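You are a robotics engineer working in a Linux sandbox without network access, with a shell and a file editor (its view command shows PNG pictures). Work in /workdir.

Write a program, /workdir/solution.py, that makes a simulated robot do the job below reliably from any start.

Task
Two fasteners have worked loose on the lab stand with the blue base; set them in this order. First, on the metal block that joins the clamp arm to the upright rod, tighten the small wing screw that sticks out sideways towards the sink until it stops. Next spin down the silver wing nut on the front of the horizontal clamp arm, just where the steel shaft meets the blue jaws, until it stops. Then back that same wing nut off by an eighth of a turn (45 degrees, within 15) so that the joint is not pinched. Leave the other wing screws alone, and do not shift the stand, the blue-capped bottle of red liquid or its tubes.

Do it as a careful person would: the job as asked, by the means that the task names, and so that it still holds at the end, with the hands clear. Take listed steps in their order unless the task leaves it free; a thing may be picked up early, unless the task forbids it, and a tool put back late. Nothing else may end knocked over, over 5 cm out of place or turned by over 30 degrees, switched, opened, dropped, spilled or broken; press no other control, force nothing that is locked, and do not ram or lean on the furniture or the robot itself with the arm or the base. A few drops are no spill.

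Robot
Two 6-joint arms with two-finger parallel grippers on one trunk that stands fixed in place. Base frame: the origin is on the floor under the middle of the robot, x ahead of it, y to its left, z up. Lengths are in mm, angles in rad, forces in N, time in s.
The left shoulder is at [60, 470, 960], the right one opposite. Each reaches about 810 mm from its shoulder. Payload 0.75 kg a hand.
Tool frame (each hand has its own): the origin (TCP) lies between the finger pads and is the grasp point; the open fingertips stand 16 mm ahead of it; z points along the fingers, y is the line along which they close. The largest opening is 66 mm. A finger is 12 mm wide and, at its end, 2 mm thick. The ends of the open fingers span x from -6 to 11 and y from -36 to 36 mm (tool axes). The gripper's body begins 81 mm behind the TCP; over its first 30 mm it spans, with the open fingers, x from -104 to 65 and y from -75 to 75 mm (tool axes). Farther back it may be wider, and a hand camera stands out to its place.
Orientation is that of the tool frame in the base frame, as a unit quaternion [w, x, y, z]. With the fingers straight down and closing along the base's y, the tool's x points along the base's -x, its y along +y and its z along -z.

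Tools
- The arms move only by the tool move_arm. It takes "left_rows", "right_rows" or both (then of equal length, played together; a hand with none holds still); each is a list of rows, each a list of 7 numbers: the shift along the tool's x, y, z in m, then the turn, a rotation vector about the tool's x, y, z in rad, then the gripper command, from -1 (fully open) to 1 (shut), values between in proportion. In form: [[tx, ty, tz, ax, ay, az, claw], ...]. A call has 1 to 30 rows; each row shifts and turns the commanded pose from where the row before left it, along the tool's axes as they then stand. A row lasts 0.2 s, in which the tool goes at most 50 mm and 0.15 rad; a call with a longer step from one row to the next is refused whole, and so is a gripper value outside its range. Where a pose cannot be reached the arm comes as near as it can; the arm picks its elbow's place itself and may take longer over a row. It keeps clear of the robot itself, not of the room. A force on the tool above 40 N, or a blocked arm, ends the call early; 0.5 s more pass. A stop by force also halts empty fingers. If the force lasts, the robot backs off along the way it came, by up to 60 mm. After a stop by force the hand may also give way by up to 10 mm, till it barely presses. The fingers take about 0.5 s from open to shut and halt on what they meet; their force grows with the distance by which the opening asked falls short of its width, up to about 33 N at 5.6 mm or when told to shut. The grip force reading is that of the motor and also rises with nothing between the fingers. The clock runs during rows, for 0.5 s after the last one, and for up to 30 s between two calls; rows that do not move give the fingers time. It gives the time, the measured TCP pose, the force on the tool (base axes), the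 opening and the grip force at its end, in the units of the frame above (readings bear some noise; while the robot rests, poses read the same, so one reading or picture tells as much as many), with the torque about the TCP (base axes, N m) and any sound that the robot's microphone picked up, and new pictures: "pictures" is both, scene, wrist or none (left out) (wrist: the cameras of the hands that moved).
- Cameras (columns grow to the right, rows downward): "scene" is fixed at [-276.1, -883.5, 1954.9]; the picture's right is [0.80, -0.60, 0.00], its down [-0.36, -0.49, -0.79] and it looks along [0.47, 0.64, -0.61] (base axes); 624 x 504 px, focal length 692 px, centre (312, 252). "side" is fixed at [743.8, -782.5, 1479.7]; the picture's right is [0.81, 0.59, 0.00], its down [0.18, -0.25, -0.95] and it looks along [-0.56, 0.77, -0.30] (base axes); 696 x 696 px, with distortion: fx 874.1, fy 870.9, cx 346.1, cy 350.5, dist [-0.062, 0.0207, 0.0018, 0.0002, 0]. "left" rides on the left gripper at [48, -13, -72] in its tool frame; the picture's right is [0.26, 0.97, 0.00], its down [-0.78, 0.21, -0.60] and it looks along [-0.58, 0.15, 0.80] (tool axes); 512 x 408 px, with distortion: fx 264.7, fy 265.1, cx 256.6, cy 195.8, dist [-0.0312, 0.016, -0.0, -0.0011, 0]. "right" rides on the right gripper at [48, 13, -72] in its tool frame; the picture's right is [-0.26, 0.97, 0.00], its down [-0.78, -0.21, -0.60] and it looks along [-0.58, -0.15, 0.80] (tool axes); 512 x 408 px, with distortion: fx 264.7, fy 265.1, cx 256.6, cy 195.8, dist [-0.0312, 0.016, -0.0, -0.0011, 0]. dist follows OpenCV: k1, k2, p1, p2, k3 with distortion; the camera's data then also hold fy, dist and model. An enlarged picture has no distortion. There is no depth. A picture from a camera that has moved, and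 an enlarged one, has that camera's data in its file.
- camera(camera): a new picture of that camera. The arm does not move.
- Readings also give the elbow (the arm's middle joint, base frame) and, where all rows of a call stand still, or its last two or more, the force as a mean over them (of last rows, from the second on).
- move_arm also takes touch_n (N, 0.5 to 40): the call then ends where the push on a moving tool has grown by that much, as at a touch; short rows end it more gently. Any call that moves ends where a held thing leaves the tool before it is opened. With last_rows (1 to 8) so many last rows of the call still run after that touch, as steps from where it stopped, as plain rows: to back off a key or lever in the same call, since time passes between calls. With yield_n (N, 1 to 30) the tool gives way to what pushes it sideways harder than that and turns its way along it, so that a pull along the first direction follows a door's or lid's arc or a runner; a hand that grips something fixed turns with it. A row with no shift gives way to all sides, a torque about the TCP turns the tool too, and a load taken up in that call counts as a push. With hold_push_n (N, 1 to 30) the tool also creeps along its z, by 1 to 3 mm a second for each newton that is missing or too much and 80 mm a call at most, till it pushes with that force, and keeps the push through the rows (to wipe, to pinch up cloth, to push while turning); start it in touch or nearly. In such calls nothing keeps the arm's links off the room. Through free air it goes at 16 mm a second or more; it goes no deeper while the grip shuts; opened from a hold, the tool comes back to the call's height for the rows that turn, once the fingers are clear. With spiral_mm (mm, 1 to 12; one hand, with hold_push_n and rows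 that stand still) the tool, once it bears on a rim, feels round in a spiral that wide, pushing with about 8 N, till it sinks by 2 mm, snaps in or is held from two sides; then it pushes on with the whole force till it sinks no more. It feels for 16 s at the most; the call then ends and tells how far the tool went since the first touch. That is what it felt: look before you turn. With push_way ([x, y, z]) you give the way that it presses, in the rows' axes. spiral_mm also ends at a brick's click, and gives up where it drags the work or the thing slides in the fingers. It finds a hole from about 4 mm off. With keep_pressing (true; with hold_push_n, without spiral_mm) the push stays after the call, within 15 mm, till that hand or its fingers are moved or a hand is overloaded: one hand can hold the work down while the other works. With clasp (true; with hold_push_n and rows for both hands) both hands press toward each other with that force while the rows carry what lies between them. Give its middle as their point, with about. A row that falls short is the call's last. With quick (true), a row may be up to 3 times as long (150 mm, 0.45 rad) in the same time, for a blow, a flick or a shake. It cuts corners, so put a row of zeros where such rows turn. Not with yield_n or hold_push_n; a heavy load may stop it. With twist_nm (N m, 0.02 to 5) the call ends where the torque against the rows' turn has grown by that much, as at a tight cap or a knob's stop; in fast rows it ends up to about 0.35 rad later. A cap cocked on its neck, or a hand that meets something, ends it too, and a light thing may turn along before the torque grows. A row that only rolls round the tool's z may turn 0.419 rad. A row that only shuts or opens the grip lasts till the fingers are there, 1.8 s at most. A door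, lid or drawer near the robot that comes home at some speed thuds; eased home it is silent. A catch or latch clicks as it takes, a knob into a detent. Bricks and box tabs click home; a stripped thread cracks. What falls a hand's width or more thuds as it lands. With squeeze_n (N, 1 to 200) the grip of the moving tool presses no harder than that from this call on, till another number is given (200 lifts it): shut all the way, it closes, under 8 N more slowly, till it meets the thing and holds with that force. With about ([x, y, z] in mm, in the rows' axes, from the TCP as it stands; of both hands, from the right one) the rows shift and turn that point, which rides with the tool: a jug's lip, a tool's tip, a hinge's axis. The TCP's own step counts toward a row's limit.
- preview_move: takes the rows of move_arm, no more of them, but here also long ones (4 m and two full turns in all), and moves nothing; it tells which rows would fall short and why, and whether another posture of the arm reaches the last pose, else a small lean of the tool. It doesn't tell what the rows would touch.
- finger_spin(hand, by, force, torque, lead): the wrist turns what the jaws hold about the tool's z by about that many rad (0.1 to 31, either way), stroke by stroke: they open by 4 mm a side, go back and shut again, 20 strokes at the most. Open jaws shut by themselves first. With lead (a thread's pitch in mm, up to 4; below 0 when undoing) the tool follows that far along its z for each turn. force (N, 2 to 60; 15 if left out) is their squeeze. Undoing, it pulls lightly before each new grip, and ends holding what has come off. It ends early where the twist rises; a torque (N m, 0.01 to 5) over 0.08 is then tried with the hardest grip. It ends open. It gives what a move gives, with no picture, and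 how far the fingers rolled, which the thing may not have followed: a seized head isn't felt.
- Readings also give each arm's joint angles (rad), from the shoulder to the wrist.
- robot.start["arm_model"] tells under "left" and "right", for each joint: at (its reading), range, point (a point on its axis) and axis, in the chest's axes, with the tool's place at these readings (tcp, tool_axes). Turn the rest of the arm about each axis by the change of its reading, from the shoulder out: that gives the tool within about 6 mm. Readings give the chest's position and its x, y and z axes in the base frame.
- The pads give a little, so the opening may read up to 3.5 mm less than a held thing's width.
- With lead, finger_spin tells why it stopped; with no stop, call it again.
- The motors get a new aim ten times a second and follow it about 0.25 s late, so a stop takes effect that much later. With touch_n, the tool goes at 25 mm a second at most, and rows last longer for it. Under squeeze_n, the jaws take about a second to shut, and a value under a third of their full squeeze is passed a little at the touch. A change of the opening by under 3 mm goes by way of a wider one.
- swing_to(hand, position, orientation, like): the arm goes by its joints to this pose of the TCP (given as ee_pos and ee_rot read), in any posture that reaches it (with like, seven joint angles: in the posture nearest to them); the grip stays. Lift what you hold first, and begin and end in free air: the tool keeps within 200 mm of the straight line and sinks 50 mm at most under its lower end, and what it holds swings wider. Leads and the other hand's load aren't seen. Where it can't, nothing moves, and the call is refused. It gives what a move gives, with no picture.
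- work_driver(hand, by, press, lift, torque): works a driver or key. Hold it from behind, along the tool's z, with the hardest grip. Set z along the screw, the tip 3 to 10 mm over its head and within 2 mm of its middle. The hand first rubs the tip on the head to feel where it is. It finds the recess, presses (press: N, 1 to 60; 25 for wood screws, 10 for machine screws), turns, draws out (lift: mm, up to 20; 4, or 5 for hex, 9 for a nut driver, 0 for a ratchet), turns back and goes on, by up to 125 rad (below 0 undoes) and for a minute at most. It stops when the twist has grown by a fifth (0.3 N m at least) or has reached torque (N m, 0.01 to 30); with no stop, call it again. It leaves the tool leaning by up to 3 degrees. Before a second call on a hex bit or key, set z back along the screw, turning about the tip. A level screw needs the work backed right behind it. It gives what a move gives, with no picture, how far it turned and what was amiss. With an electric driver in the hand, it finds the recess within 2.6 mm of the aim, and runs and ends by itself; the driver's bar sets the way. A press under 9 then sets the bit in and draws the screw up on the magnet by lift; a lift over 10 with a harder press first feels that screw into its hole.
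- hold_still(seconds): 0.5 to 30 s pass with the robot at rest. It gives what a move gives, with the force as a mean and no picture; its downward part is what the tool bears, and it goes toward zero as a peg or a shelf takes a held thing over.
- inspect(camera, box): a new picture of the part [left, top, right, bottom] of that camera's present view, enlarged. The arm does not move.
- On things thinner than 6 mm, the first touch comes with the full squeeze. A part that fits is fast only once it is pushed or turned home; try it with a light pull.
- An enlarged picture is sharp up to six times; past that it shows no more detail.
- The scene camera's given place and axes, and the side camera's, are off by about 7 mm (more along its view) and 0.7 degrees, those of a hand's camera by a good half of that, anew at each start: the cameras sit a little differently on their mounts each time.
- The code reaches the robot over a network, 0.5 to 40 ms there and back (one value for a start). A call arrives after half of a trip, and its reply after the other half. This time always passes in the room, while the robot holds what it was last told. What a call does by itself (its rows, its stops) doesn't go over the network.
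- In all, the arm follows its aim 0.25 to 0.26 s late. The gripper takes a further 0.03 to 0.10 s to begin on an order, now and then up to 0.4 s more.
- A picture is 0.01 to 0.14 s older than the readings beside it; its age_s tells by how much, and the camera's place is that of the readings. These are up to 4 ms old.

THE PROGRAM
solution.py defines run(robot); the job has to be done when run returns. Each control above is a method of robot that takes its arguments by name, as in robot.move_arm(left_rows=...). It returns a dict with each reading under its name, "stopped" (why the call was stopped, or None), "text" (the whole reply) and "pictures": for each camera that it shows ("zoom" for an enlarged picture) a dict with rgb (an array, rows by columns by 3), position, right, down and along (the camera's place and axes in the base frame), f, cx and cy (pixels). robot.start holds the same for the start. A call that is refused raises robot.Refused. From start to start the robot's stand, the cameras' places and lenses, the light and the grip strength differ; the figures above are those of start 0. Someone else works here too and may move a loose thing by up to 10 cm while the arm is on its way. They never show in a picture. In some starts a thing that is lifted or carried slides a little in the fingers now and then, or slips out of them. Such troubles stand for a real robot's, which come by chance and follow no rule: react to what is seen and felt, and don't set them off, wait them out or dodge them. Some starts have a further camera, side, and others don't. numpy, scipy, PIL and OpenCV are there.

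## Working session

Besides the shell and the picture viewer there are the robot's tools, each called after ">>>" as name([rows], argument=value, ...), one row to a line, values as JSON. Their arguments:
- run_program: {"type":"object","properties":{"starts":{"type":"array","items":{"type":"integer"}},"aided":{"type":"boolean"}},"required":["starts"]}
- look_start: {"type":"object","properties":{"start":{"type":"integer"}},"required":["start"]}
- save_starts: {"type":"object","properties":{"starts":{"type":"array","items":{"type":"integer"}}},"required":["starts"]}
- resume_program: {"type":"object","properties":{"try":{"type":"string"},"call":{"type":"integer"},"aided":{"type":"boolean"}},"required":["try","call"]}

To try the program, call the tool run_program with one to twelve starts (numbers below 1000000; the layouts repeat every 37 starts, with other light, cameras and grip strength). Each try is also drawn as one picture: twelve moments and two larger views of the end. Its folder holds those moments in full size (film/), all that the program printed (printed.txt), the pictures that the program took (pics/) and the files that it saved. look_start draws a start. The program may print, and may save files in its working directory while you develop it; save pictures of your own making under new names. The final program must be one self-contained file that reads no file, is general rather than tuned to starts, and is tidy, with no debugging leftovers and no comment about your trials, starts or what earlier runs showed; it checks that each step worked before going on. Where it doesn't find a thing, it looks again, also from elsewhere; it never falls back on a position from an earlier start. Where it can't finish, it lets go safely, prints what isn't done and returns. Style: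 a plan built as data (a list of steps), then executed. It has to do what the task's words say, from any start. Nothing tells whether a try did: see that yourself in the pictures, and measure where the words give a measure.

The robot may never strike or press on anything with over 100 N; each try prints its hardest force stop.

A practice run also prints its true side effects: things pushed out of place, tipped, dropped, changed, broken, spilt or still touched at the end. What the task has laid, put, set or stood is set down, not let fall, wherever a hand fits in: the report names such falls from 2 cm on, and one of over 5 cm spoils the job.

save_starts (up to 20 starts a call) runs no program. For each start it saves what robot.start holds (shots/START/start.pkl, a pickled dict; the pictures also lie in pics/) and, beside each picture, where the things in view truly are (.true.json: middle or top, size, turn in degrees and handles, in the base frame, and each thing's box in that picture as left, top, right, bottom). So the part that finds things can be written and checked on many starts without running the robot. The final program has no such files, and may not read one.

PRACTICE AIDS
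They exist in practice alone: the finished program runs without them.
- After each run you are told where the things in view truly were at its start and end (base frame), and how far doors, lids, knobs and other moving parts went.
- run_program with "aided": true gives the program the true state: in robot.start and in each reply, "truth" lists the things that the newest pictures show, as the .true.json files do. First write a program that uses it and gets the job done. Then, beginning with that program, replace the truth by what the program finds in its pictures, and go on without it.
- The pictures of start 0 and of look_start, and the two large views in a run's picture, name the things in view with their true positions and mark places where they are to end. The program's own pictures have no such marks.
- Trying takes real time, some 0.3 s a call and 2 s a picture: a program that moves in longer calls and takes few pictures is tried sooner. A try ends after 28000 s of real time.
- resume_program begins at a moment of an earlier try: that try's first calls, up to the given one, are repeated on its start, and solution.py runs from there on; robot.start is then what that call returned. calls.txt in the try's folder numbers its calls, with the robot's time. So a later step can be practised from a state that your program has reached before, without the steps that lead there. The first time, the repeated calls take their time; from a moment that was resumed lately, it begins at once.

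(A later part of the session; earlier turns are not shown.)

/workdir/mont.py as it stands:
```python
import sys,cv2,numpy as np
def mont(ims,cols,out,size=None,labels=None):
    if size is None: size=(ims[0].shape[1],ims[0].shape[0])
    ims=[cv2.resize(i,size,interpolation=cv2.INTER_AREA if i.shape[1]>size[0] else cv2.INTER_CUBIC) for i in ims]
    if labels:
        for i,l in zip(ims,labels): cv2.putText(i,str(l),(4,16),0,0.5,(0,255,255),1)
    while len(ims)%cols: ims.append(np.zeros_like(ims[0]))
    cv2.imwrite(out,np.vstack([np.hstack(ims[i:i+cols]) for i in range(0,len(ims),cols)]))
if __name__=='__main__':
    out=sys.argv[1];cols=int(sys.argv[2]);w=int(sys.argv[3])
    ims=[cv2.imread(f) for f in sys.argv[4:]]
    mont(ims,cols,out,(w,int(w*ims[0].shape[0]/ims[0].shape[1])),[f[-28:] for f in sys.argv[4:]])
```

```bash
cd /workdir && ls && cat src/1_geometry.py
```

```text
arm0.py
ba.py
ba1.pkl
ba2.pkl
ba2.py
ba3.pkl
dbg.py
exp1.py
fing.pkl
fing.py
geo.py
lib0.py
mont.py
pics
runs
shots
solution.py
src
start0
t.py
tab.py
test_vis.py
v
vis.py
"""Tighten the boss head's wing screw, spin down the clamp arm's wing nut, then ease the nut.

Each hand finds the stand by fitting a model of its edges to the hand's own pictures, and steers
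its fingertips by that fit, because the arm's readings are too coarse for such small parts.
Lengths are in mm, angles in rad, and poses are 4 x 4 matrices.
"""
from dataclasses import dataclass
from itertools import product

import cv2
import numpy as np
from numpy.linalg import inv, norm
from scipy.spatial import ConvexHull
from scipy.spatial.transform import Rotation

DEG = np.pi / 180
X, Y, Z = np.eye(3)


class Failure(Exception):
    """A step could not be done, or could not be confirmed."""


# ---------------------------------------------------------------- geometry

def unit(v):
    v = np.asarray(v, float)
    return v / np.maximum(norm(v, axis=-1, keepdims=True), 1e-9)


def pose(axes, origin):
    matrix = np.eye(4)
    matrix[:3, :3], matrix[:3, 3] = axes, origin
    return matrix


def shift(by):
    return pose(np.eye(3), by)


def turn(by, about=(0, 0, 0)):
    """The turn by a rotation vector about a point."""
    axes = Rotation.from_rotvec(by).as_matrix()
    return pose(axes, about - axes @ about)


def turn_of(matrix):
    return Rotation.from_matrix(matrix[:3, :3]).as_rotvec()


def aimed(origin, z, x=Z):
    """The pose whose z axis is as given and whose x axis is as near to x as can be."""
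    z = unit(z)
    y = unit(np.cross(z, x))
    return pose(np.column_stack([np.cross(y, z), y, z]), origin)


def apply(matrix, points):
    return np.asarray(points, float) @ matrix[:3, :3].T + matrix[:3, 3]


def half_turns(angle, low=-np.pi / 2):
    """The angle, changed by half turns so that it lies within a half turn above low."""
    return (angle - low) % np.pi + low


def steps_to(limit, step):
    return np.arange(-(limit // step), limit // step + 1) * step


# ---------------------------------------------------------------- models

@dataclass
class Shape:
    """Convex solids: their bounding planes, and samples of their edges.

    Each sample holds a point, the edge's direction and the normals of the two faces beside it.
    """
    edges: np.ndarray
    planes: list

    def __add__(self, other):
        return Shape(np.concatenate([self.edges, other.edges]), self.planes + other.planes)

    def placed(self, matrix):
        edges = (self.edges.reshape(-1, 3) @ matrix[:3, :3].T).reshape(-1, 4, 3)
        edges[:, 0] += matrix[:3, 3]
        back = inv(matrix)
        return Shape(edges, [planes @ back for planes in self.planes])

    def where(self, test):
        """The same solids, with only those edge samples whose x, y and z pass the test."""
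        return Shape(self.edges[test(*self.edges[:, 0].T)], self.planes)

    def hides(self, points, margin):
        """Which points the solids, grown by the margin, hide from an eye at the origin."""
        hidden = np.zeros(len(points), bool)
        for planes in self.planes:
            rate = points @ planes[:, :3].T + 1e-9
            cut = (margin - planes[:, 3]) / rate
            enter, leave = np.where(rate < 0, cut, 0).max(1), np.where(rate > 0, cut, 1).min(1)
            hidden |= enter < leave
        return hidden

    def outline(self, picture, cover=None, gap=3.0):
        """The edge points that show in the picture, their normals there, and their weights."""
        point, _, first, second = self.edges.transpose(1, 0, 2)
        facing = [(point * normal).sum(1) < 0 for normal in (first, second)]
        rim = facing[0] != facing[1]
        crease = facing[0] & facing[1] & ((first * second).sum(1) < 0.85)
        keep = (rim | crease) & (point[:, 2] > 15)
        point, along, weight = point[keep], self.edges[keep, 1], np.where(rim[keep], 1.0, 0.6)
        pixel = picture.project(point)
        along = picture.project(point + 0.1 * along) - pixel
        keep = picture.holds(pixel, 4) & (norm(along, axis=1) * point[:, 2] > 0.02 * picture.f[0])
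        keep[keep] = ~self.hides(point[keep], -0.08)
        if cover is not None:
            keep[keep] = ~cover.hides(point[keep], 0.8)
        point, pixel, along, weight = point[keep], pixel[keep], unit(along[keep]), weight[keep]
        cell = np.column_stack([pixel // gap, np.arctan2(along[:, 1], along[:, 0]) % np.pi // 0.8])
        keep = np.unique(cell, axis=0, return_index=True)[1]
        return point[keep], along[keep, ::-1] * [-1, 1], weight[keep]


def solid(corners, spacing=1.0):
    """The convex solid with these corners."""
    corners = np.asarray(corners, float)
    hull = ConvexHull(corners)
    edges = []
    for face, (triangle, neighbours) in enumerate(zip(hull.simplices, hull.neighbors)):
        for opposite, other in enumerate(neighbours):
            first, second = hull.equations[[face, other], :3]
            if other > face and first @ second < 0.9995:
                a, b = corners[np.delete(triangle, opposite)]
                count = int(np.clip(round(norm(b - a) / spacing), 1, 200))
                along = unit(b - a)
                edges += [(a + (b - a) * (k + 0.5) / count, along, first, second)
                          for k in range(count)]
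    return Shape(np.array(edges), [np.unique(hull.equations.round(5), axis=0)])


def barrel(origin, axis, *profile):
    """A round solid; the profile lists (distance along the axis, radius)."""
    ring = np.arange(24) * np.pi / 12
    corners = [(r * np.cos(a), r * np.sin(a), t) for t, r in profile for a in ring]
    return solid(apply(aimed(origin, axis, X), corners))


def base_model():
    """The stand's blue base, without its rear edges, which other things hide."""
    rings = ((-173, 0), (-163, 0), (-159, 1.2), (-156, 4), (-154.3, 9), (-154, 14))
    base = solid([(side * (x - inset), y + inset * np.sign(100 - y), z)
                  for side in (-1, 1) for z, inset in rings
                  for x, y in ((61, -19), (70.5, -10), (70.5, 243.5), (61, 252.5))])
    return base.where(lambda x, y, z: (x < -20) | (y < 20))


def clamp_model():
    """The rod, boss and clamp arm. The origin is on the rod at the boss; y runs along the arm."""
    rod, arm = ((0, 0, 0), Z), ((-19.2, 0, -1.45), (0.039, 1, 0.018))
    boss = (barrel(*rod, (-15.2, 10.4), (-12.4, 12.9), (12, 12.9), (14.8, 10.4))
            + barrel((-19.6, 0, -1.6), Y, (-14.5, 7.9), (-12.3, 10.1), (11.9, 10.1), (14.1, 7.9))
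            + barrel((-19.6, 0, 0), Z, (0, 5.5), (12, 5.5))
            + barrel((0, 0, 0), Y, (-13.2, 6.05), (-5, 6.05))
            + barrel((0, 0, 0), Y, (-28, 2.3), (-10, 2.3)))
    shaft = (barrel(*arm, (-29.95, 4.15), (100, 4.15))
             + barrel(*arm, (40.8, 8.5), (49.95, 8.5))
             + barrel(*arm, (45, 6.4), (80, 6.4))
             + barrel(*arm, (76.05, 7.5), (85.25, 7.5), (87.1, 6.2)))
    blue_neck = barrel(*arm, (94.85, 5.3), (97.2, 6.5), (114, 6.5)).where(lambda x, y, z: y < 112)
    return barrel(*rod, (-148, 5.9), (326, 5.9)) + boss + shaft + blue_neck


def screw_model():
    """The wing screw's head: its paddle lies along x, and z runs from its end into the boss."""
    rim = ((10.45, 0), (12.4, 2.4), (12.55, 4.3), (11.7, 6.3), (5.95, 13.65))
    paddle = solid([(side * x, y, z) for side in (-1, 1) for y in (-1.35, 1.35) for x, z in rim], 0.6)
    return paddle + barrel((0, 0, 0), Z, (7.3, 4.7), (14.55, 4.7))


def nut_model():
    """The wing nut: its twisted wings lie along x, and z runs from the stud's end into the arm."""
    rim = ((0, 4.5), (10.15, 4.25), (12.7, 3.2), (13.75, 0.65))
    wing = solid([(x, side * y, z - 0.374 * x + 0.27 * side * y)
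                  for side in (-1, 1) for z in (5.8, 7.1) for x, y in rim], 0.6)
    return wing + wing.placed(turn(np.pi * Z)) + barrel((0, 0, 0), Z, (0, 2.7), (7.8, 2.7))


FINGERTIP = 16.0


def finger_model(opening, length):
    """The last stretch of both fingers, in the tool frame."""
    corners = [(x, opening / 2 + y, FINGERTIP - back) for back in (0, length)
               for x in (-1.6 - 0.346 * back, 8.3 + 0.2 * back)
               for y in (-0.1 + 0.093 * back, 1.55 + 0.44 * back)]
    both = solid(corners) + solid(np.multiply(corners, (1, -1, 1)))
    return both.where(lambda x, y, z: z > FINGERTIP - length + 0.2)
```

```bash
cd /workdir && cat src/2_vision.py
```

```text
# ---------------------------------------------------------------- vision

class Picture:
    """A camera's picture, freed of distortion, with the strength and slant of its edges."""

    def __init__(self, data):
        self.f = np.array([data["f"], data.get("fy", data["f"])])
        self.centre = np.array([data["cx"], data["cy"]])
        self.rgb = np.asarray(data["rgb"], np.uint8)
        if data.get("dist") is not None:
            lens = np.array([[self.f[0], 0, data["cx"]], [0, self.f[1], data["cy"]], [0, 0, 1]])
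            self.rgb = cv2.undistort(self.rgb, lens, np.asarray(data["dist"], float))
        self.size = np.array(self.rgb.shape[1::-1])
        self.place = aimed(data["position"], data["along"], data["right"])
        level = cv2.GaussianBlur(np.log(self.rgb.astype(np.float32) + 40), (0, 0), 0.9)
        gx, gy = cv2.Sobel(level, -1, 1, 0) / 8, cv2.Sobel(level, -1, 0, 1) / 8
        self.slopes = np.dstack([(gx * gx - gy * gy).mean(2), (2 * gx * gy).mean(2),
                                 (gx * gx + gy * gy).mean(2)])

    def project(self, points):
        return points[..., :2] / np.maximum(points[..., 2:], 1.0) * self.f + self.centre

    def holds(self, pixels, border):
        return ((pixels > border) & (pixels < self.size - 1 - border)).all(-1)

    def sample(self, layers, points):
        """The layers' values where the points show; zero outside the picture."""
        pixels = self.project(points).astype(np.float32)
        return cv2.remap(layers, pixels, None, cv2.INTER_NEAREST)

    def match(self, points, normals, reach):
        """For each outline point: the way to the edges near it, their pull, and how well one fits."""
        ways = steps_to(2.5 * reach + 1, 0.5)
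        line = (self.project(points)[:, None] + ways[:, None] * normals[:, None]).astype(np.float32)
        slopes = cv2.remap(self.slopes, line, None, cv2.INTER_CUBIC)
        nx, ny = normals[:, :1], normals[:, 1:]
        across = slopes[..., 0] * (nx * nx - ny * ny) + slopes[..., 1] * 2 * nx * ny
        total = np.maximum(slopes[..., 2], 1e-9)
        slope = np.sqrt(np.maximum(across + total, 0) / 2)
        before, at, after = slope[:, :-2], slope[:, 1:-1], slope[:, 2:]
        strength = at ** 2 / (at ** 2 + 0.015 ** 2) * (0.6 + 0.4 * np.tanh(at / 0.08))
        parallel = np.clip(2.5 * (across / total)[:, 1:-1] - 1.3, 0, 1)
        bend = np.maximum(2 * at - before - after, 1e-9)
        way = ways[1:-1] + 0.25 * np.clip((after - before) / bend, -1, 1)
        vote = (at >= before) * (at > after) * strength * parallel * np.exp(-0.5 * (way / reach) ** 2)
        votes = vote.sum(1)
        return (vote * way).sum(1) / (votes + 1e-9), votes / (votes + 0.25), vote.max(1)


def refine(views, place, slack=0.04, reaches=((5, 4, 3), (2.2, 1.6, 1.2), (1.2, 1, 1, 1))):
    """Fit a pose in the camera's frame to views, each a (picture, shape, cover).

    The slack is how far it is expected to turn. Gives the pose and the share of edges that fit.
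    """
    first, quality = place, 0.0
    stiffness = np.repeat([10.0, slack], 3) ** -2
    for stage in reaches:
        outlines = [(picture, *shape.placed(place).outline(picture, cover))
                    for picture, shape, cover in views]
        outlines = [outline for outline in outlines if len(outline[1]) >= 20]
        if not outlines:
            return place, 0.0
        back = inv(place)
        middle = np.concatenate([outline[1] for outline in outlines]).mean(0)
        for reach in stage:
            normal = np.diag(stiffness)
            pull = -stiffness * np.r_[0, 0, 0, turn_of(place @ inv(first))]
            shares = []
            for picture, points, normals, weights in outlines:
                points = apply(place @ back, points)
                way, trust, fit = picture.match(points, normals, reach)
                scaled = normals * picture.f / points[:, 2:]
                rate = np.column_stack([scaled, -(scaled * points[:, :2]).sum(1) / points[:, 2]])
                rate = np.hstack([rate, np.cross(points - middle, rate)])
                weighted = rate.T * (trust * weights / (2 * reach) ** 2)
                normal, pull = normal + weighted @ rate, pull + weighted @ way
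                shares.append(np.average(fit, weights=weights))
            step = np.linalg.solve(normal, pull)
            place, quality = shift(step[:3]) @ turn(step[3:], middle) @ place, np.mean(shares)
    return place, quality


def search(view, place, focus, span, depth, rolls=(0,), count=4):
    """The poses around this one at which the shape's outline best runs along the picture's edges."""
    picture, shape, cover = view
    points, normals, weights = shape.placed(place).outline(picture, cover, gap=6.0)
    if len(points) < 20:
        return [place]
    focus = apply(place, focus)
    axes = aimed(focus, focus, X)[:3, :3]
    blur = max(2.0, 0.6 * picture.f[0] / focus[2])
    step = 1.6 * blur * focus[2] / picture.f[0]
    slant = picture.slopes[..., :2] / (picture.slopes[..., 2:] + 0.03 ** 2)
    slant = cv2.GaussianBlur(slant, (0, 0), blur)
    side = steps_to(span, step)
    sideways = np.array(list(product(side, side, [0]))) @ axes.T
    found = []
    for roll, farther in product(rolls, steps_to(depth, 4 * step)):
        move = shift(farther * axes[:, 2]) @ turn(roll * axes[:, 2])
        angle = 2 * (np.arctan2(normals[:, 1], normals[:, 0]) + roll)
        wanted = np.column_stack([np.cos(angle), np.sin(angle)]) * weights[:, None]
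        seen = picture.sample(slant, apply(move, points) + sideways[:, None])
        score = (seen.reshape(len(sideways), -1) @ wanted.ravel()).reshape(len(side), -1)
        peaks = (score >= cv2.dilate(score, np.ones((3, 3)))) & (score >= 0.7 * score.max())
        found += [(score.flat[k], shift(sideways[k]) @ move @ place) for k in np.flatnonzero(peaks)]
    found.sort(key=lambda entry: -entry[0])
    return [entry[1] for entry in found[:count]] or [place]


def colour_marks():
    """Points on and beside the stand, with weights: above zero where it is blue, else below."""
    groups = [(1.0, product((-58, -42, -26), range(0, 240, 20), [-156])),
              (0.3, product((-20, 20, 40, 55), [-8], [-156])),
              (0.6, product([-15], range(100, 145, 5), [1])),
              (-0.6, product([-86], range(-20, 250, 20), [-175])),
              (-0.6, product(range(-70, 71, 20), [-40], [-175])),
              (-0.3, product([-18], range(-30, 31, 10), [0])),
              (-0.3, product([-15], range(100, 145, 10), (-24, 24)))]
    groups = [(weight, np.array(list(points), float)) for weight, points in groups]
    return (np.concatenate([points for _, points in groups]),
            np.concatenate([np.full(len(points), weight / len(points)) for weight, points in groups]))


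def blueness(picture, cover):
    """A layer that is 1 on blue, -1 on other colours and 0 where the fingers are in the way."""
    red, green, blue = cv2.split(cv2.GaussianBlur(picture.rgb.astype(np.float32), (0, 0), 1))
    layer = np.clip(((blue - np.maximum(red, green)) / (blue + 20) - 0.25) * 8, -1, 1)
    for side in np.array_split(cover.edges[:, 0], 2):
        pixels = picture.project(side[side[:, 2] > 15]).astype(np.int32)
        cv2.fillConvexPoly(layer, cv2.convexHull(pixels), 0)
    return cv2.GaussianBlur(layer, (0, 0), 2.5)


def spot_stand(view, camera):
    """Search the whole reach for the stand, by its blue parts first and then by its edges."""
    picture, _, cover = view
    layer, (marks, weights) = blueness(picture, cover), colour_marks()
    floor = np.array(list(product(range(300, 750, 10), range(-300, 300, 10), [0])), float)
    rough = []
    for yaw, height in product(steps_to(0.3, 0.1), range(950, 1210, 10)):
        stand = shift(height * Z) @ turn(yaw * Z)
        points = apply(inv(camera) @ stand, marks) + (floor @ camera[:3, :3])[:, None]
        score = picture.sample(layer, points) @ weights
        rough.append((score.max() - 0.3 * abs(yaw), shift(floor[score.argmax()]) @ stand))
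    tried, fits = [], []
    for _, stand in sorted(rough, key=lambda entry: -entry[0]):
        if len(tried) < 5 and all(norm(apply(stand, marks) - other, axis=1).max() > 25 for other in tried):
            tried.append(apply(stand, marks))
            guesses = search(view, inv(camera) @ stand, (0, 40, -40), 24, 20, (-0.06, 0, 0.06), 3)
            fits += [refine([view], guess, 0.06) for guess in guesses]
    fits = [(place, quality) for place, quality in fits
            if picture.sample(layer, apply(place, marks)[None])[0] @ weights > 0.4 * abs(weights).sum()]
    if not fits:
        return None, 0.0
    return refine([view], max(fits, key=lambda fit: fit[1])[0])


def wing_angle(picture, wings, seat, stand, cover, angles):
    """The angle about the seat's z axis at which the wings fit the picture best, and how well."""
    blank = stand.where(lambda x, y, z: np.zeros(len(x), bool))

    def fit(angle, reach):
        shape = wings.placed(seat @ turn(angle * Z)) + blank
        points, normals, weights = shape.outline(picture, cover)
        if len(points) < 15:
            return 0.0
        return np.average(picture.match(points, normals, reach)[2], weights=weights)

    best = max(angles, key=lambda angle: fit(angle, 2.5))
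    near = best + steps_to(5.5 * DEG, DEG)
    fits = np.array([fit(angle, 1.5) for angle in near])
    return np.average(near, weights=np.exp(60 * fits)), fits.max()
```

```bash
cd /workdir && cat src/3_arm.py src/4_hand.py dbg.py exp1.py
```

```text
# ---------------------------------------------------------------- the arm

WIDEST = 66.0
ALL_JOINTS = [0, 1, 3, 4, 5, 6]
FINE_JOINTS = [0, 4, 5, 6]
# For each joint: how far it sags, how far friction keeps it behind its aim, and what miss is let pass.
SAG = np.array([0, 10, 0, 6, 0, 0, 0]) / 1000
LAG = np.array([2.5, 17, 0, 8, 4, 4, 2]) / 1000
CLOSE = np.array([0.6, 4, 1, 4, 1.2, 1.2, 8]) / 1000


class Arm:
    """One arm: keeps track of its commanded pose, and makes up for the friction of its joints."""

    def __init__(self, robot, side):
        self.robot, self.side, self.reply = robot, side, robot.start
        self.links = robot.start["arm_model"][side]
        self.chest = pose(np.transpose(robot.start["chest axes"]), robot.start["chest position"])
        self.home = self.joints()
        self.aim = self.tool()
        self.opening = WIDEST

    def read(self, name):
        return np.array(self.reply[f"{self.side}_{name}"], float)

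    def forward(self, joints):
        """The tool's pose at these joint angles, and its shift and turn for each joint's turn."""
        links, place, axes, points = self.links, self.chest, [], []
        for axis, point, angle in zip(links["axis"], links["point"], joints - links["at"]):
            axes.append(place[:3, :3] @ unit(axis))
            points.append(apply(place, point))
            place = place @ turn(unit(axis) * angle, point)
        place = place @ aimed(links["tcp"], links["tool_axes"][2], links["tool_axes"][0])
        return place, np.hstack([np.cross(axes, place[:3, 3] - points), axes]).T

    def joints(self):
        """The joint angles, sharpened by the finer reading of the tool's position."""
        joints = self.read("joint angles")
        place, rates = self.forward(joints)
        return joints + np.linalg.pinv(rates[:3]) @ (self.read("ee_pos") - place[:3, 3])

    def tool(self):
        return self.forward(self.joints())[0]

    def solve(self, goal, free=ALL_JOINTS):
        """Joint angles that put the fingertips and the roll where the goal has them, moving only
        the free joints; the lean follows as far as those allow."""
        joints = self.joints()
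        for _ in range(12):
            place, rates = self.forward(joints)
            tips = FINGERTIP * place[:3, 2]
            weight = np.diag([1, 1, 100]) @ place[:3, :3].T
            miss = np.r_[apply(goal, FINGERTIP * Z) - place[:3, 3] - tips,
                         weight @ turn_of(goal @ inv(place))]
            rates = np.vstack([rates[:3] + np.cross(rates[3:].T, tips).T, weight @ rates[3:]])
            step = np.linalg.lstsq(rates[:, free], miss, rcond=None)[0]
            joints[free] += step / max(1.0, abs(step).max() / 0.5)
        low, high = np.transpose(self.links["range"])
        if norm(miss[:3]) > 1 or (joints < low - 0.01).any() or (joints > high + 0.01).any():
            raise Failure(f"the {self.side} arm cannot reach there")
        return joints

    def play(self, poses, **options):
        """Command the poses, one a row."""
        for first in range(0, len(poses), 30):
            rows, aim = [], self.aim
            for goal in poses[first:first + 30]:
                step, aim = inv(aim) @ goal, goal
                rows.append(np.r_[step[:3, 3] / 1000, turn_of(step), 1 - 2 * self.opening / WIDEST])
            self.reply = self.robot.move_arm(**{f"{self.side}_rows": np.array(rows).tolist()}, **options)
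            self.aim = aim
            if self.reply["stopped"]:
                self.aim = self.tool()
                raise Failure(f"the {self.side} arm was stopped: {self.reply['stopped']}")

    def line(self, goal, stride=20.0, twist=0.12):
        """The poses on the straight way from the present aim to the goal."""
        way, spin = goal[:3, 3] - self.aim[:3, 3], turn_of(inv(self.aim) @ goal)
        count = int(max(norm(way) / stride, norm(spin) / twist)) + 1
        return [shift(way * k / count) @ self.aim @ turn(spin * k / count) for k in range(1, count + 1)]

    def move(self, goal):
        """Go straight to the goal, to within about a centimetre."""
        aim = self.forward(self.solve(goal) - SAG)[0]
        self.play(self.line(aim) + [aim])

    def settle(self, goal, free=ALL_JOINTS, tries=3):
        """Go a short way exactly: lead each joint by its friction, then take the lead away."""
        wanted, lag = self.solve(goal, free), LAG.copy()
        for _ in range(tries):
            joints = self.joints()
            way = np.sign(wanted - joints) * (abs(wanted - joints) > CLOSE) * np.isin(range(7), free)
            if not way.any():
                return
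            rest = np.where(way != 0, wanted, joints) - SAG
            lead = self.forward(rest + way * lag)[0]
            self.play(self.line(lead, 4.0, 0.05) + [lead, lead, self.forward(rest)[0]])
            lag = np.clip(lag + 0.6 * way * (wanted - self.joints()), 0.3 * LAG, 2.5 * LAG)

    def swing(self, goal, posture):
        x, y, z, w = Rotation.from_matrix(goal[:3, :3]).as_quat().tolist()
        self.reply = self.robot.swing_to(hand=self.side, position=goal[:3, 3].tolist(),
                                         orientation=[w, x, y, z], like=[float(a) for a in posture])
        self.aim = goal
        if self.reply["stopped"]:
            self.aim = self.tool()
            raise Failure(f"the {self.side} arm was stopped: {self.reply['stopped']}")

    def set_fingers(self, opening, rows=3, **options):
        self.opening = opening
        self.play([self.aim] * rows, **options)


# ---------------------------------------------------------------- the hand and its camera

@dataclass
class Fastener:
    """A wing screw or nut, and how a hand works it. Angles run clockwise as the hand sees them."""
    name: str
    side: str
    seat: np.ndarray
    wings: Shape
    across: float
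    offset: float
    depth: float
    opening: float
    rolls: tuple
    posture: tuple
    angle: float = None


class Hand(Arm):
    def __init__(self, robot, fastener):
        super().__init__(robot, fastener.side)
        self.fastener = fastener
        self.clamp = clamp_model()
        self.whole = self.clamp + base_model()
        self.mount = None
        self.stand = None

    def photo(self):
        return Picture(self.robot.camera(camera=self.side)["pictures"][self.side])

    def close_up(self, wide, point, share=0.4):
        size = wide.size * share
        corner = np.clip(wide.project(point) - size / 2, 0, wide.size - size)
        box = np.r_[corner, corner + size].astype(int).tolist()
        return Picture(self.robot.inspect(camera=self.side, box=box)["pictures"]["zoom"])

    def fingers(self, length):
        return finger_model(float(self.read("gripper_width")), length)

    def calibrate(self):
        wide = self.photo()
        views = [(wide, self.fingers(40), None)]
        guesses = search(views[0], inv(wide.place) @ self.tool(), FINGERTIP * Z, 14, 26)
        mount, _ = max((refine(views, guess, 0.003) for guess in guesses), key=lambda fit: fit[1])
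        for opening in (44.0, 12.0):
            self.set_fingers(opening)
            views.append((self.close_up(wide, apply(mount, 10 * Z)), self.fingers(40), None))
        self.set_fingers(WIDEST)
        self.mount, quality = refine(views, mount, 0.005)
        return quality

    def survey(self):
        wide = self.photo()
        camera = self.tool() @ inv(self.mount)
        place, quality = spot_stand((wide, self.whole, self.fingers(78).placed(self.mount)), camera)
        if quality > 0.33:
            self.stand = camera @ place
        return quality

    def look(self, span, close=True, angles=None):
        part = self.fastener
        camera = self.tool() @ inv(self.mount)
        place, cover = inv(camera) @ self.stand, self.fingers(78).placed(self.mount)
        shape = self.clamp if close else self.whole
        if part.angle is not None:
            shape = shape + part.wings.placed(part.seat @ turn(part.angle * Z))
        views = [(self.photo(), shape, cover)]
        if close:
            views.append((self.close_up(views[0][0], (place @ part.seat)[:3, 3]), shape, cover))
        guesses = search(views[-1], place, part.seat[:3, 3], span, span)
        place, quality = max((refine(views, guess, 0.02) for guess in [place] + guesses),
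                             key=lambda fit: fit[1])
        self.stand = camera @ place
        fit = 0
        if angles is not None:
            part.angle, fit = wing_angle(views[-1][0], part.wings, place @ part.seat,
                                         self.clamp.placed(place), cover, angles)
        self.last = views, place, quality, fit
        return quality

    def at(self, depth, roll, lower=0.0):
        part = self.fastener
        return (self.stand @ part.seat @ turn(roll * Z)
                @ shift((-part.offset - lower, 0, depth - FINGERTIP)))

    def placing(self):
        tool = inv(self.stand @ self.fastener.seat) @ self.tool()
        return apply(tool, (self.fastener.offset, 0, FINGERTIP)), np.arctan2(tool[1, 0], tool[0, 0])


def fasteners():
    screw = Fastener("wing screw", "right", aimed((0, -40, 0), Y), screw_model(), 0, 0, 5.5, 20,
                     (20 * DEG, 215 * DEG), (0.2, -0.6, 0, 2.2, -1.55, -0.9, -1.6))
    nut = Fastener("wing nut", "left", aimed((-26.05, 86.6, 0.25), X), nut_model(), 90 * DEG, 2, 3, 36,
                   (-60 * DEG, 150 * DEG), (1.6, 0, 0, 1.8, -1.6, 1.55, -1.3))
    return screw, nut

import pickle
np.set_printoptions(precision=2,suppress=True,linewidth=200)
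_n=[0];_KEEP=[]
def overlay(views,place):
    ims=[]
    for pic,shape,cover in views:
        im=pic.rgb[:,:,::-1].copy();P,_,_=shape.placed(place).outline(pic,cover,4)
        for p in pic.project(P): im[int(round(p[1])),int(round(p[0]))]=(0,255,0)
        ims.append(cv2.resize(im,(512,408),interpolation=0))
    return np.hstack(ims)
def report(h,tag):
    views,place,q,fit=h.last;_n[0]+=1;p,r=h.placing();part=h.fastener
    tool=inv(h.stand@part.seat)@h.tool()
    print(f'{_n[0]:02d} {tag} t={h.reply["time"]} q={q:.2f} tips',p,f'roll {r/DEG:.1f} lean',tool[:2,2]/DEG,'wing',None if part.angle is None else round(part.angle/DEG,1),f'{fit:.2f}','seat',(h.stand@part.seat)[:3,3],'w',h.read('gripper_width'),'Mz %.2f'%(h.read('moment')@h.tool()[:3,2]))
    if part.angle is not None: views=[(v[0],h.clamp+part.wings.placed(part.seat@turn(part.angle*Z)),v[2]) for v in views]
    cv2.imwrite(f'look{_n[0]:02d}.png',overlay(views,place))
def _settle(self,goal,free=ALL_JOINTS,tries=3,_o=Arm.settle):
    w=self.solve(goal,free);op=self.play
    def play(*a,**k):
        b=(w-self.joints())[ALL_JOINTS]*1000;op(*a,**k);print('      miss',b.round(1),'->',((w-self.joints())[ALL_JOINTS]*1000).round(1))
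    self.play=play
    try: _o(self,goal,free,tries)
    finally: del self.play
Arm.settle=_settle
def run(robot):
    for part,sv in zip(fasteners(),[aimed((300,-260,1220),(.5,1,0)),aimed((220,110,1200),X)]):
        h=Hand(robot,part);print('cal',h.calibrate(),inv(h.mount)[:3,3])
        h.swing(sv,part.posture);print(h.joints(),'survey',h.survey())
        h.move(h.at(-120,0,-20));h.look(25,False);report(h,'mid')
        h.move(h.at(-45,0));h.look(15,True,np.arange(0,180,4)*DEG);report(h,'near')
        roll=half_turns(part.angle-part.across,part.rolls[0])
        h.opening=part.opening
        h.move(h.at(-30,roll));h.look(10);report(h,'rolled')
        h.settle(h.at(-12,roll));h.look(6);report(h,'standoff')
        for d in (-8,-8,-4,-4,-4):
            h.settle(h.at(d,roll),FINE_JOINTS);h.look(4,True,part.angle+steps_to(13*DEG,4*DEG));report(h,'fine')
        h.move(h.at(-50,roll));h.opening=66;h.move(h.at(-140,0,-60));h.move(sv);h.swing(h.forward(h.home)[0],h.home)
```

```bash
cd /workdir && cat runs/006_start5/printed.txt | cut -c1-220; ls runs/006_start5 runs/006_start5/*/ | head -80
```

```text
cal 0.8188346579367468 [ 42.42  11.79 -59.43]
[ 0.21 -0.69  0.    2.29 -1.55 -0.9  -1.61] survey 0.5428490047920568
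01 mid t=15.8 q=0.55 tips [  13.87    6.1  -123.22] roll 0.6 lean [-2.34  1.99] wing None 0.00 seat [ 419.32   -8.43 1067.45] w 66.0 Mz 0.02
02 near t=17.9 q=0.48 tips [ -3.44  -3.01 -44.69] roll 0.6 lean [-2.38 -0.6 ] wing 129.9 0.53 seat [ 421.98  -10.08 1070.73] w 66.0 Mz -0.03
03 rolled t=23.7 q=0.52 tips [ -0.17  -1.7  -31.03] roll 129.7 lean [-1.32  0.  ] wing 129.9 0.00 seat [ 423.16  -10.32 1070.43] w 20.1 Mz -0.05
      miss [ 36.7  36.4 -42.5  37.6  20.4  -4.6] -> [  1.5 -13.7   0.7   5.   -5.2  -6.6]
      miss [  1.5 -13.7   0.7   5.   -5.2  -6.6] -> [  0.2 -13.9   0.1   1.3  -0.9  -2.6]
      miss [  0.2 -13.9   0.1   1.3  -0.9  -2.6] -> [  0.2 -13.4   0.5   3.1  -0.8  -0.6]
04 standoff t=30.2 q=0.52 tips [ -8.32   0.58 -11.37] roll 130.8 lean [-0.7   0.02] wing 129.9 0.00 seat [ 423.1   -10.34 1070.96] w 20.1 Mz 0.02
      miss [  8.5   0.    0.   41.5 -10.3 -31.6] -> [ 0.  -0.6  0.7  4.3  1.3 -0.6]
      miss [ 0.  -0.6  0.7  4.3  1.3 -0.6] -> [-0.1 -0.8  0.5  4.2 -3.  -0.6]
      miss [-0.1 -0.8  0.5  4.2 -3.  -0.6] -> [-0.  -1.   0.6  3.3 -2.9  1.4]
05 fine t=35.1 q=0.51 tips [-1.07 -0.76 -8.17] roll 129.9 lean [ 1.01 -0.02] wing 129.6 0.62 seat [ 424.15   -9.97 1070.95] w 20.1 Mz 0.06
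      miss [ 0.5  0.   0.   7.1  0.7 -2.5] -> [ 0.5 -0.3 -0.3  7.3  0.7 -4.5]
      miss [ 0.5 -0.3 -0.3  7.3  0.7 -4.5] -> [ 0.4 -1.1  1.1  1.1  0.1 -4.5]
06 fine t=38.3 q=0.50 tips [-0.39 -0.04 -8.25] roll 130.1 lean [1.28 0.21] wing 129.4 0.62 seat [ 424.44   -9.74 1070.97] w 20.1 Mz 0.06
      miss [10.7  0.   0.  13.4 16.9 -8.8] -> [ 0.1 -0.4 -0.   8.3 -1.4 -1.8]
      miss [ 0.1 -0.4 -0.   8.3 -1.4 -1.8] -> [-0.1 -1.1  0.3  1.2  2.1  0.2]
      miss [-0.1 -1.1  0.3  1.2  2.1  0.2] -> [-0.4 -0.9  0.5  6.1  2.2  1.2]
07 fine t=43.2 q=0.52 tips [-1.61 -0.83 -4.05] roll 129.6 lean [1.24 0.59] wing 129.3 0.63 seat [ 424.05   -9.45 1071.51] w 20.1 Mz 0.10
      miss [ 0.3  0.   0.   9.4 -0.8  1.4] -> [ 0.6  0.2 -0.4  3.5 -2.5  1.4]
      miss [ 0.6  0.2 -0.4  3.5 -2.5  1.4] -> [ 0.8 -0.5  0.7  5.  -1.5  1.4]
      miss [ 0.8 -0.5  0.7  5.  -1.5  1.4] -> [-1.2 -1.7  1.5  1.5 -2.5  3.4]
08 fine t=48.0 q=0.51 tips [-0.53 -0.31 -3.32] roll 129.7 lean [1.64 0.85] wing 129.2 0.61 seat [ 424.45   -9.42 1071.16] w 20.1 Mz 0.01
      miss [-1.7  0.   0.   1.2 -3.1  3. ] -> [-0.3 -0.2 -0.4  1.5 -2.9  3. ]
      miss [-0.3 -0.2 -0.4  1.5 -2.9  3. ] -> [-0.5  0.5 -1.9  1.3 -2.8  3. ]
      miss [-0.5  0.5 -1.9  1.3 -2.8  3. ] -> [-0.5 -0.7 -0.6  4.6 -0.   3. ]
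09 fine t=52.7 q=0.51 tips [-1.52 -0.59 -3.7 ] roll 129.7 lean [1.5  0.66] wing 129.2 0.65 seat [ 424.26   -9.52 1071.35] w 20.1 Mz 0.06
cal 0.7891570006254209 [ 45.74 -10.59 -73.6 ]
[ 1.68  0.03  0.    1.74 -1.54  1.68 -1.38] survey 0.47486424955259815
10 mid t=79.0 q=0.53 tips [   9.05    2.4  -125.72] roll -0.2 lean [-1.46  2.  ] wing None 0.00 seat [ 437.17  153.78 1052.91] w 66.0 Mz 0.04
11 near t=81.2 q=0.51 tips [ -7.06  -8.86 -47.18] roll 0.8 lean [-0.84  0.42] wing 104.9 0.48 seat [ 438.03  148.32 1060.18] w 66.0 Mz 0.04
12 rolled t=83.3 q=0.52 tips [ -0.07  -5.23 -32.13] roll 14.7 lean [-1.79 -0.18] wing 104.9 0.00 seat [ 437.52  146.62 1060.09] w 36.0 Mz -0.08
      miss [-47.3  39.2 -29.1 -57.3 -23.9  16.7] -> [-0.9 -5.9 -2.8 -4.1  5.8 -1.3]
      miss [-0.9 -5.9 -2.8 -4.1  5.8 -1.3] -> [ 0.6 -5.1 -3.8 -0.6  5.9 -4.3]
      miss [ 0.6 -5.1 -3.8 -0.6  5.9 -4.3] -> [-0.7 -5.4 -2.5 -5.9 -2.2 -2.3]
13 standoff t=89.4 q=0.51 tips [ -5.91  -2.17 -12.39] roll 15.4 lean [-0.4  -0.27] wing 104.9 0.00 seat [ 438.12  145.49 1062.13] w 36.0 Mz 0.08
      miss [-12.    0.    0.  -38.3  -7.4  18.3] -> [ 0.4 -0.7  0.6 -5.   5.1 -2.7]
      miss [ 0.4 -0.7  0.6 -5.   5.1 -2.7] -> [ 0.4 -0.7  0.6 -5.   5.1 -2.7]
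      miss [ 0.4 -0.7  0.6 -5.   5.1 -2.7] -> [ 0.7 -1.   0.4 -2.2  3.1 -4.7]
14 fine t=94.2 q=0.51 tips [-1.4  -0.18 -7.93] roll 14.6 lean [0.99 0.68] wing 104.7 0.61 seat [ 438.41  145.14 1062.47] w 36.0 Mz -0.03
      miss [ 0.2  0.   0.  -5.8  3.4 -2.7] -> [ 0.3 -0.2 -0.4 -5.9  3.4 -2.7]
      miss [ 0.3 -0.2 -0.4 -5.9  3.4 -2.7] -> [ 1.  -0.1 -0.2 -1.9  3.3 -4.7]
      miss [ 1.  -0.1 -0.2 -1.9  3.3 -4.7] -> [-1.  -0.1 -1.2 -0.4 -4.  -5.7]
15 fine t=99.0 q=0.50 tips [ 0.07 -0.79 -8.18] roll 14.7 lean [1.61 0.48] wing 105.0 0.61 seat [ 438.16  144.94 1062.42] w 36.0 Mz 0.04
      miss [-11.2   0.    0.  -10.9 -17.4  -0.6] -> [ 0.6 -0.4  0.3 -2.7  4.  -0.6]
      miss [ 0.6 -0.4  0.3 -2.7  4.  -0.6] -> [ 0.5  0.  -0.8 -2.2  4.2 -0.6]
      miss [ 0.5  0.  -0.8 -2.2  4.2 -0.6] -> [ 0.4 -0.9 -0.7 -2.1  2.7 -2.6]
16 fine t=103.7 q=0.50 tips [-1.8  -0.23 -4.05] roll 14.8 lean [1.04 1.02] wing 104.5 0.60 seat [ 438.41  144.73 1062.94] w 36.0 Mz 0.01
      miss [-0.1  0.   0.  -7.7  3.9  0.9] -> [-0.2 -0.1 -0.9 -6.2  1.6  2.9]
      miss [-0.2 -0.1 -0.9 -6.2  1.6  2.9] -> [ 0.1  0.1 -0.9 -4.3 -0.5  5.9]
      miss [ 0.1  0.1 -0.9 -4.3 -0.5  5.9] -> [ 0.  -0.4 -0.5 -2.   1.9  5.9]
17 fine t=108.4 q=0.49 tips [-0.89 -0.   -4.26] roll 15.3 lean [1.28 1.04] wing 104.7 0.60 seat [ 438.64  144.71 1062.9 ] w 36.0 Mz -0.00
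      miss [-0.6  0.   0.  -4.   1.6  8.1] -> [ 0.8  0.6 -1.7 -3.8  0.4 -1.9]
      miss [ 0.8  0.6 -1.7 -3.8  0.4 -1.9] -> [ 0.1  0.4 -1.7 -2.7  0.5 -1.9]
      miss [ 0.1  0.4 -1.7 -2.7  0.5 -1.9] -> [-0.2  0.1 -2.  -3.   0.3 -1.9]
18 fine t=113.0 q=0.50 tips [-1.26 -0.21 -3.85] roll 14.8 lean [1.19 1.02] wing 105.0 0.59 seat [ 438.27  145.1  1063.02] w 36.0 Mz 0.09
runs/006_start5:
calls.txt
film
film.png
look01.png
look02.png
look03.png
look04.png
look05.png
look06.png
look07.png
look08.png
look09.png
look10.png
look11.png
look12.png
look13.png
look14.png
look15.png
look16.png
look17.png
look18.png
pics
printed.txt
solution.py

runs/006_start5/film/:
00_0s.png
01_16s.png
02_24s.png
03_37s.png
04_50s.png
05_59s.png
06_73s.png
07_79s.png
08_92s.png
09_104s.png
10_110s.png
11_121s.png

runs/006_start5/pics/:
000_left.json
000_left.png
000_right.json
000_right.png
000_scene.json
000_scene.png
000_side.json
000_side.png
001_right.json
001_right.png
003_zoom.json
003_zoom.png
005_zoom.json
005_zoom.png
009_right.json
009_right.png
012_right.json
012_right.png
014_right.json
014_right.png
015_zoom.json
015_zoom.png
018_right.json
018_right.png
019_zoom.json
019_zoom.png
024_right.json
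024_right.png
025_zoom.json
025_zoom.png
029_right.json
029_right.png
030_zoom.json
030_zoom.png
034_right.json
034_right.png
035_zoom.json
035_zoom.png
040_right.json
```

```bash
cd /workdir && python3 mont.py v/m.png 1 1024 runs/006_start5/look02.png runs/006_start5/look09.png runs/006_start5/look18.png
```

```text
(no output)
```

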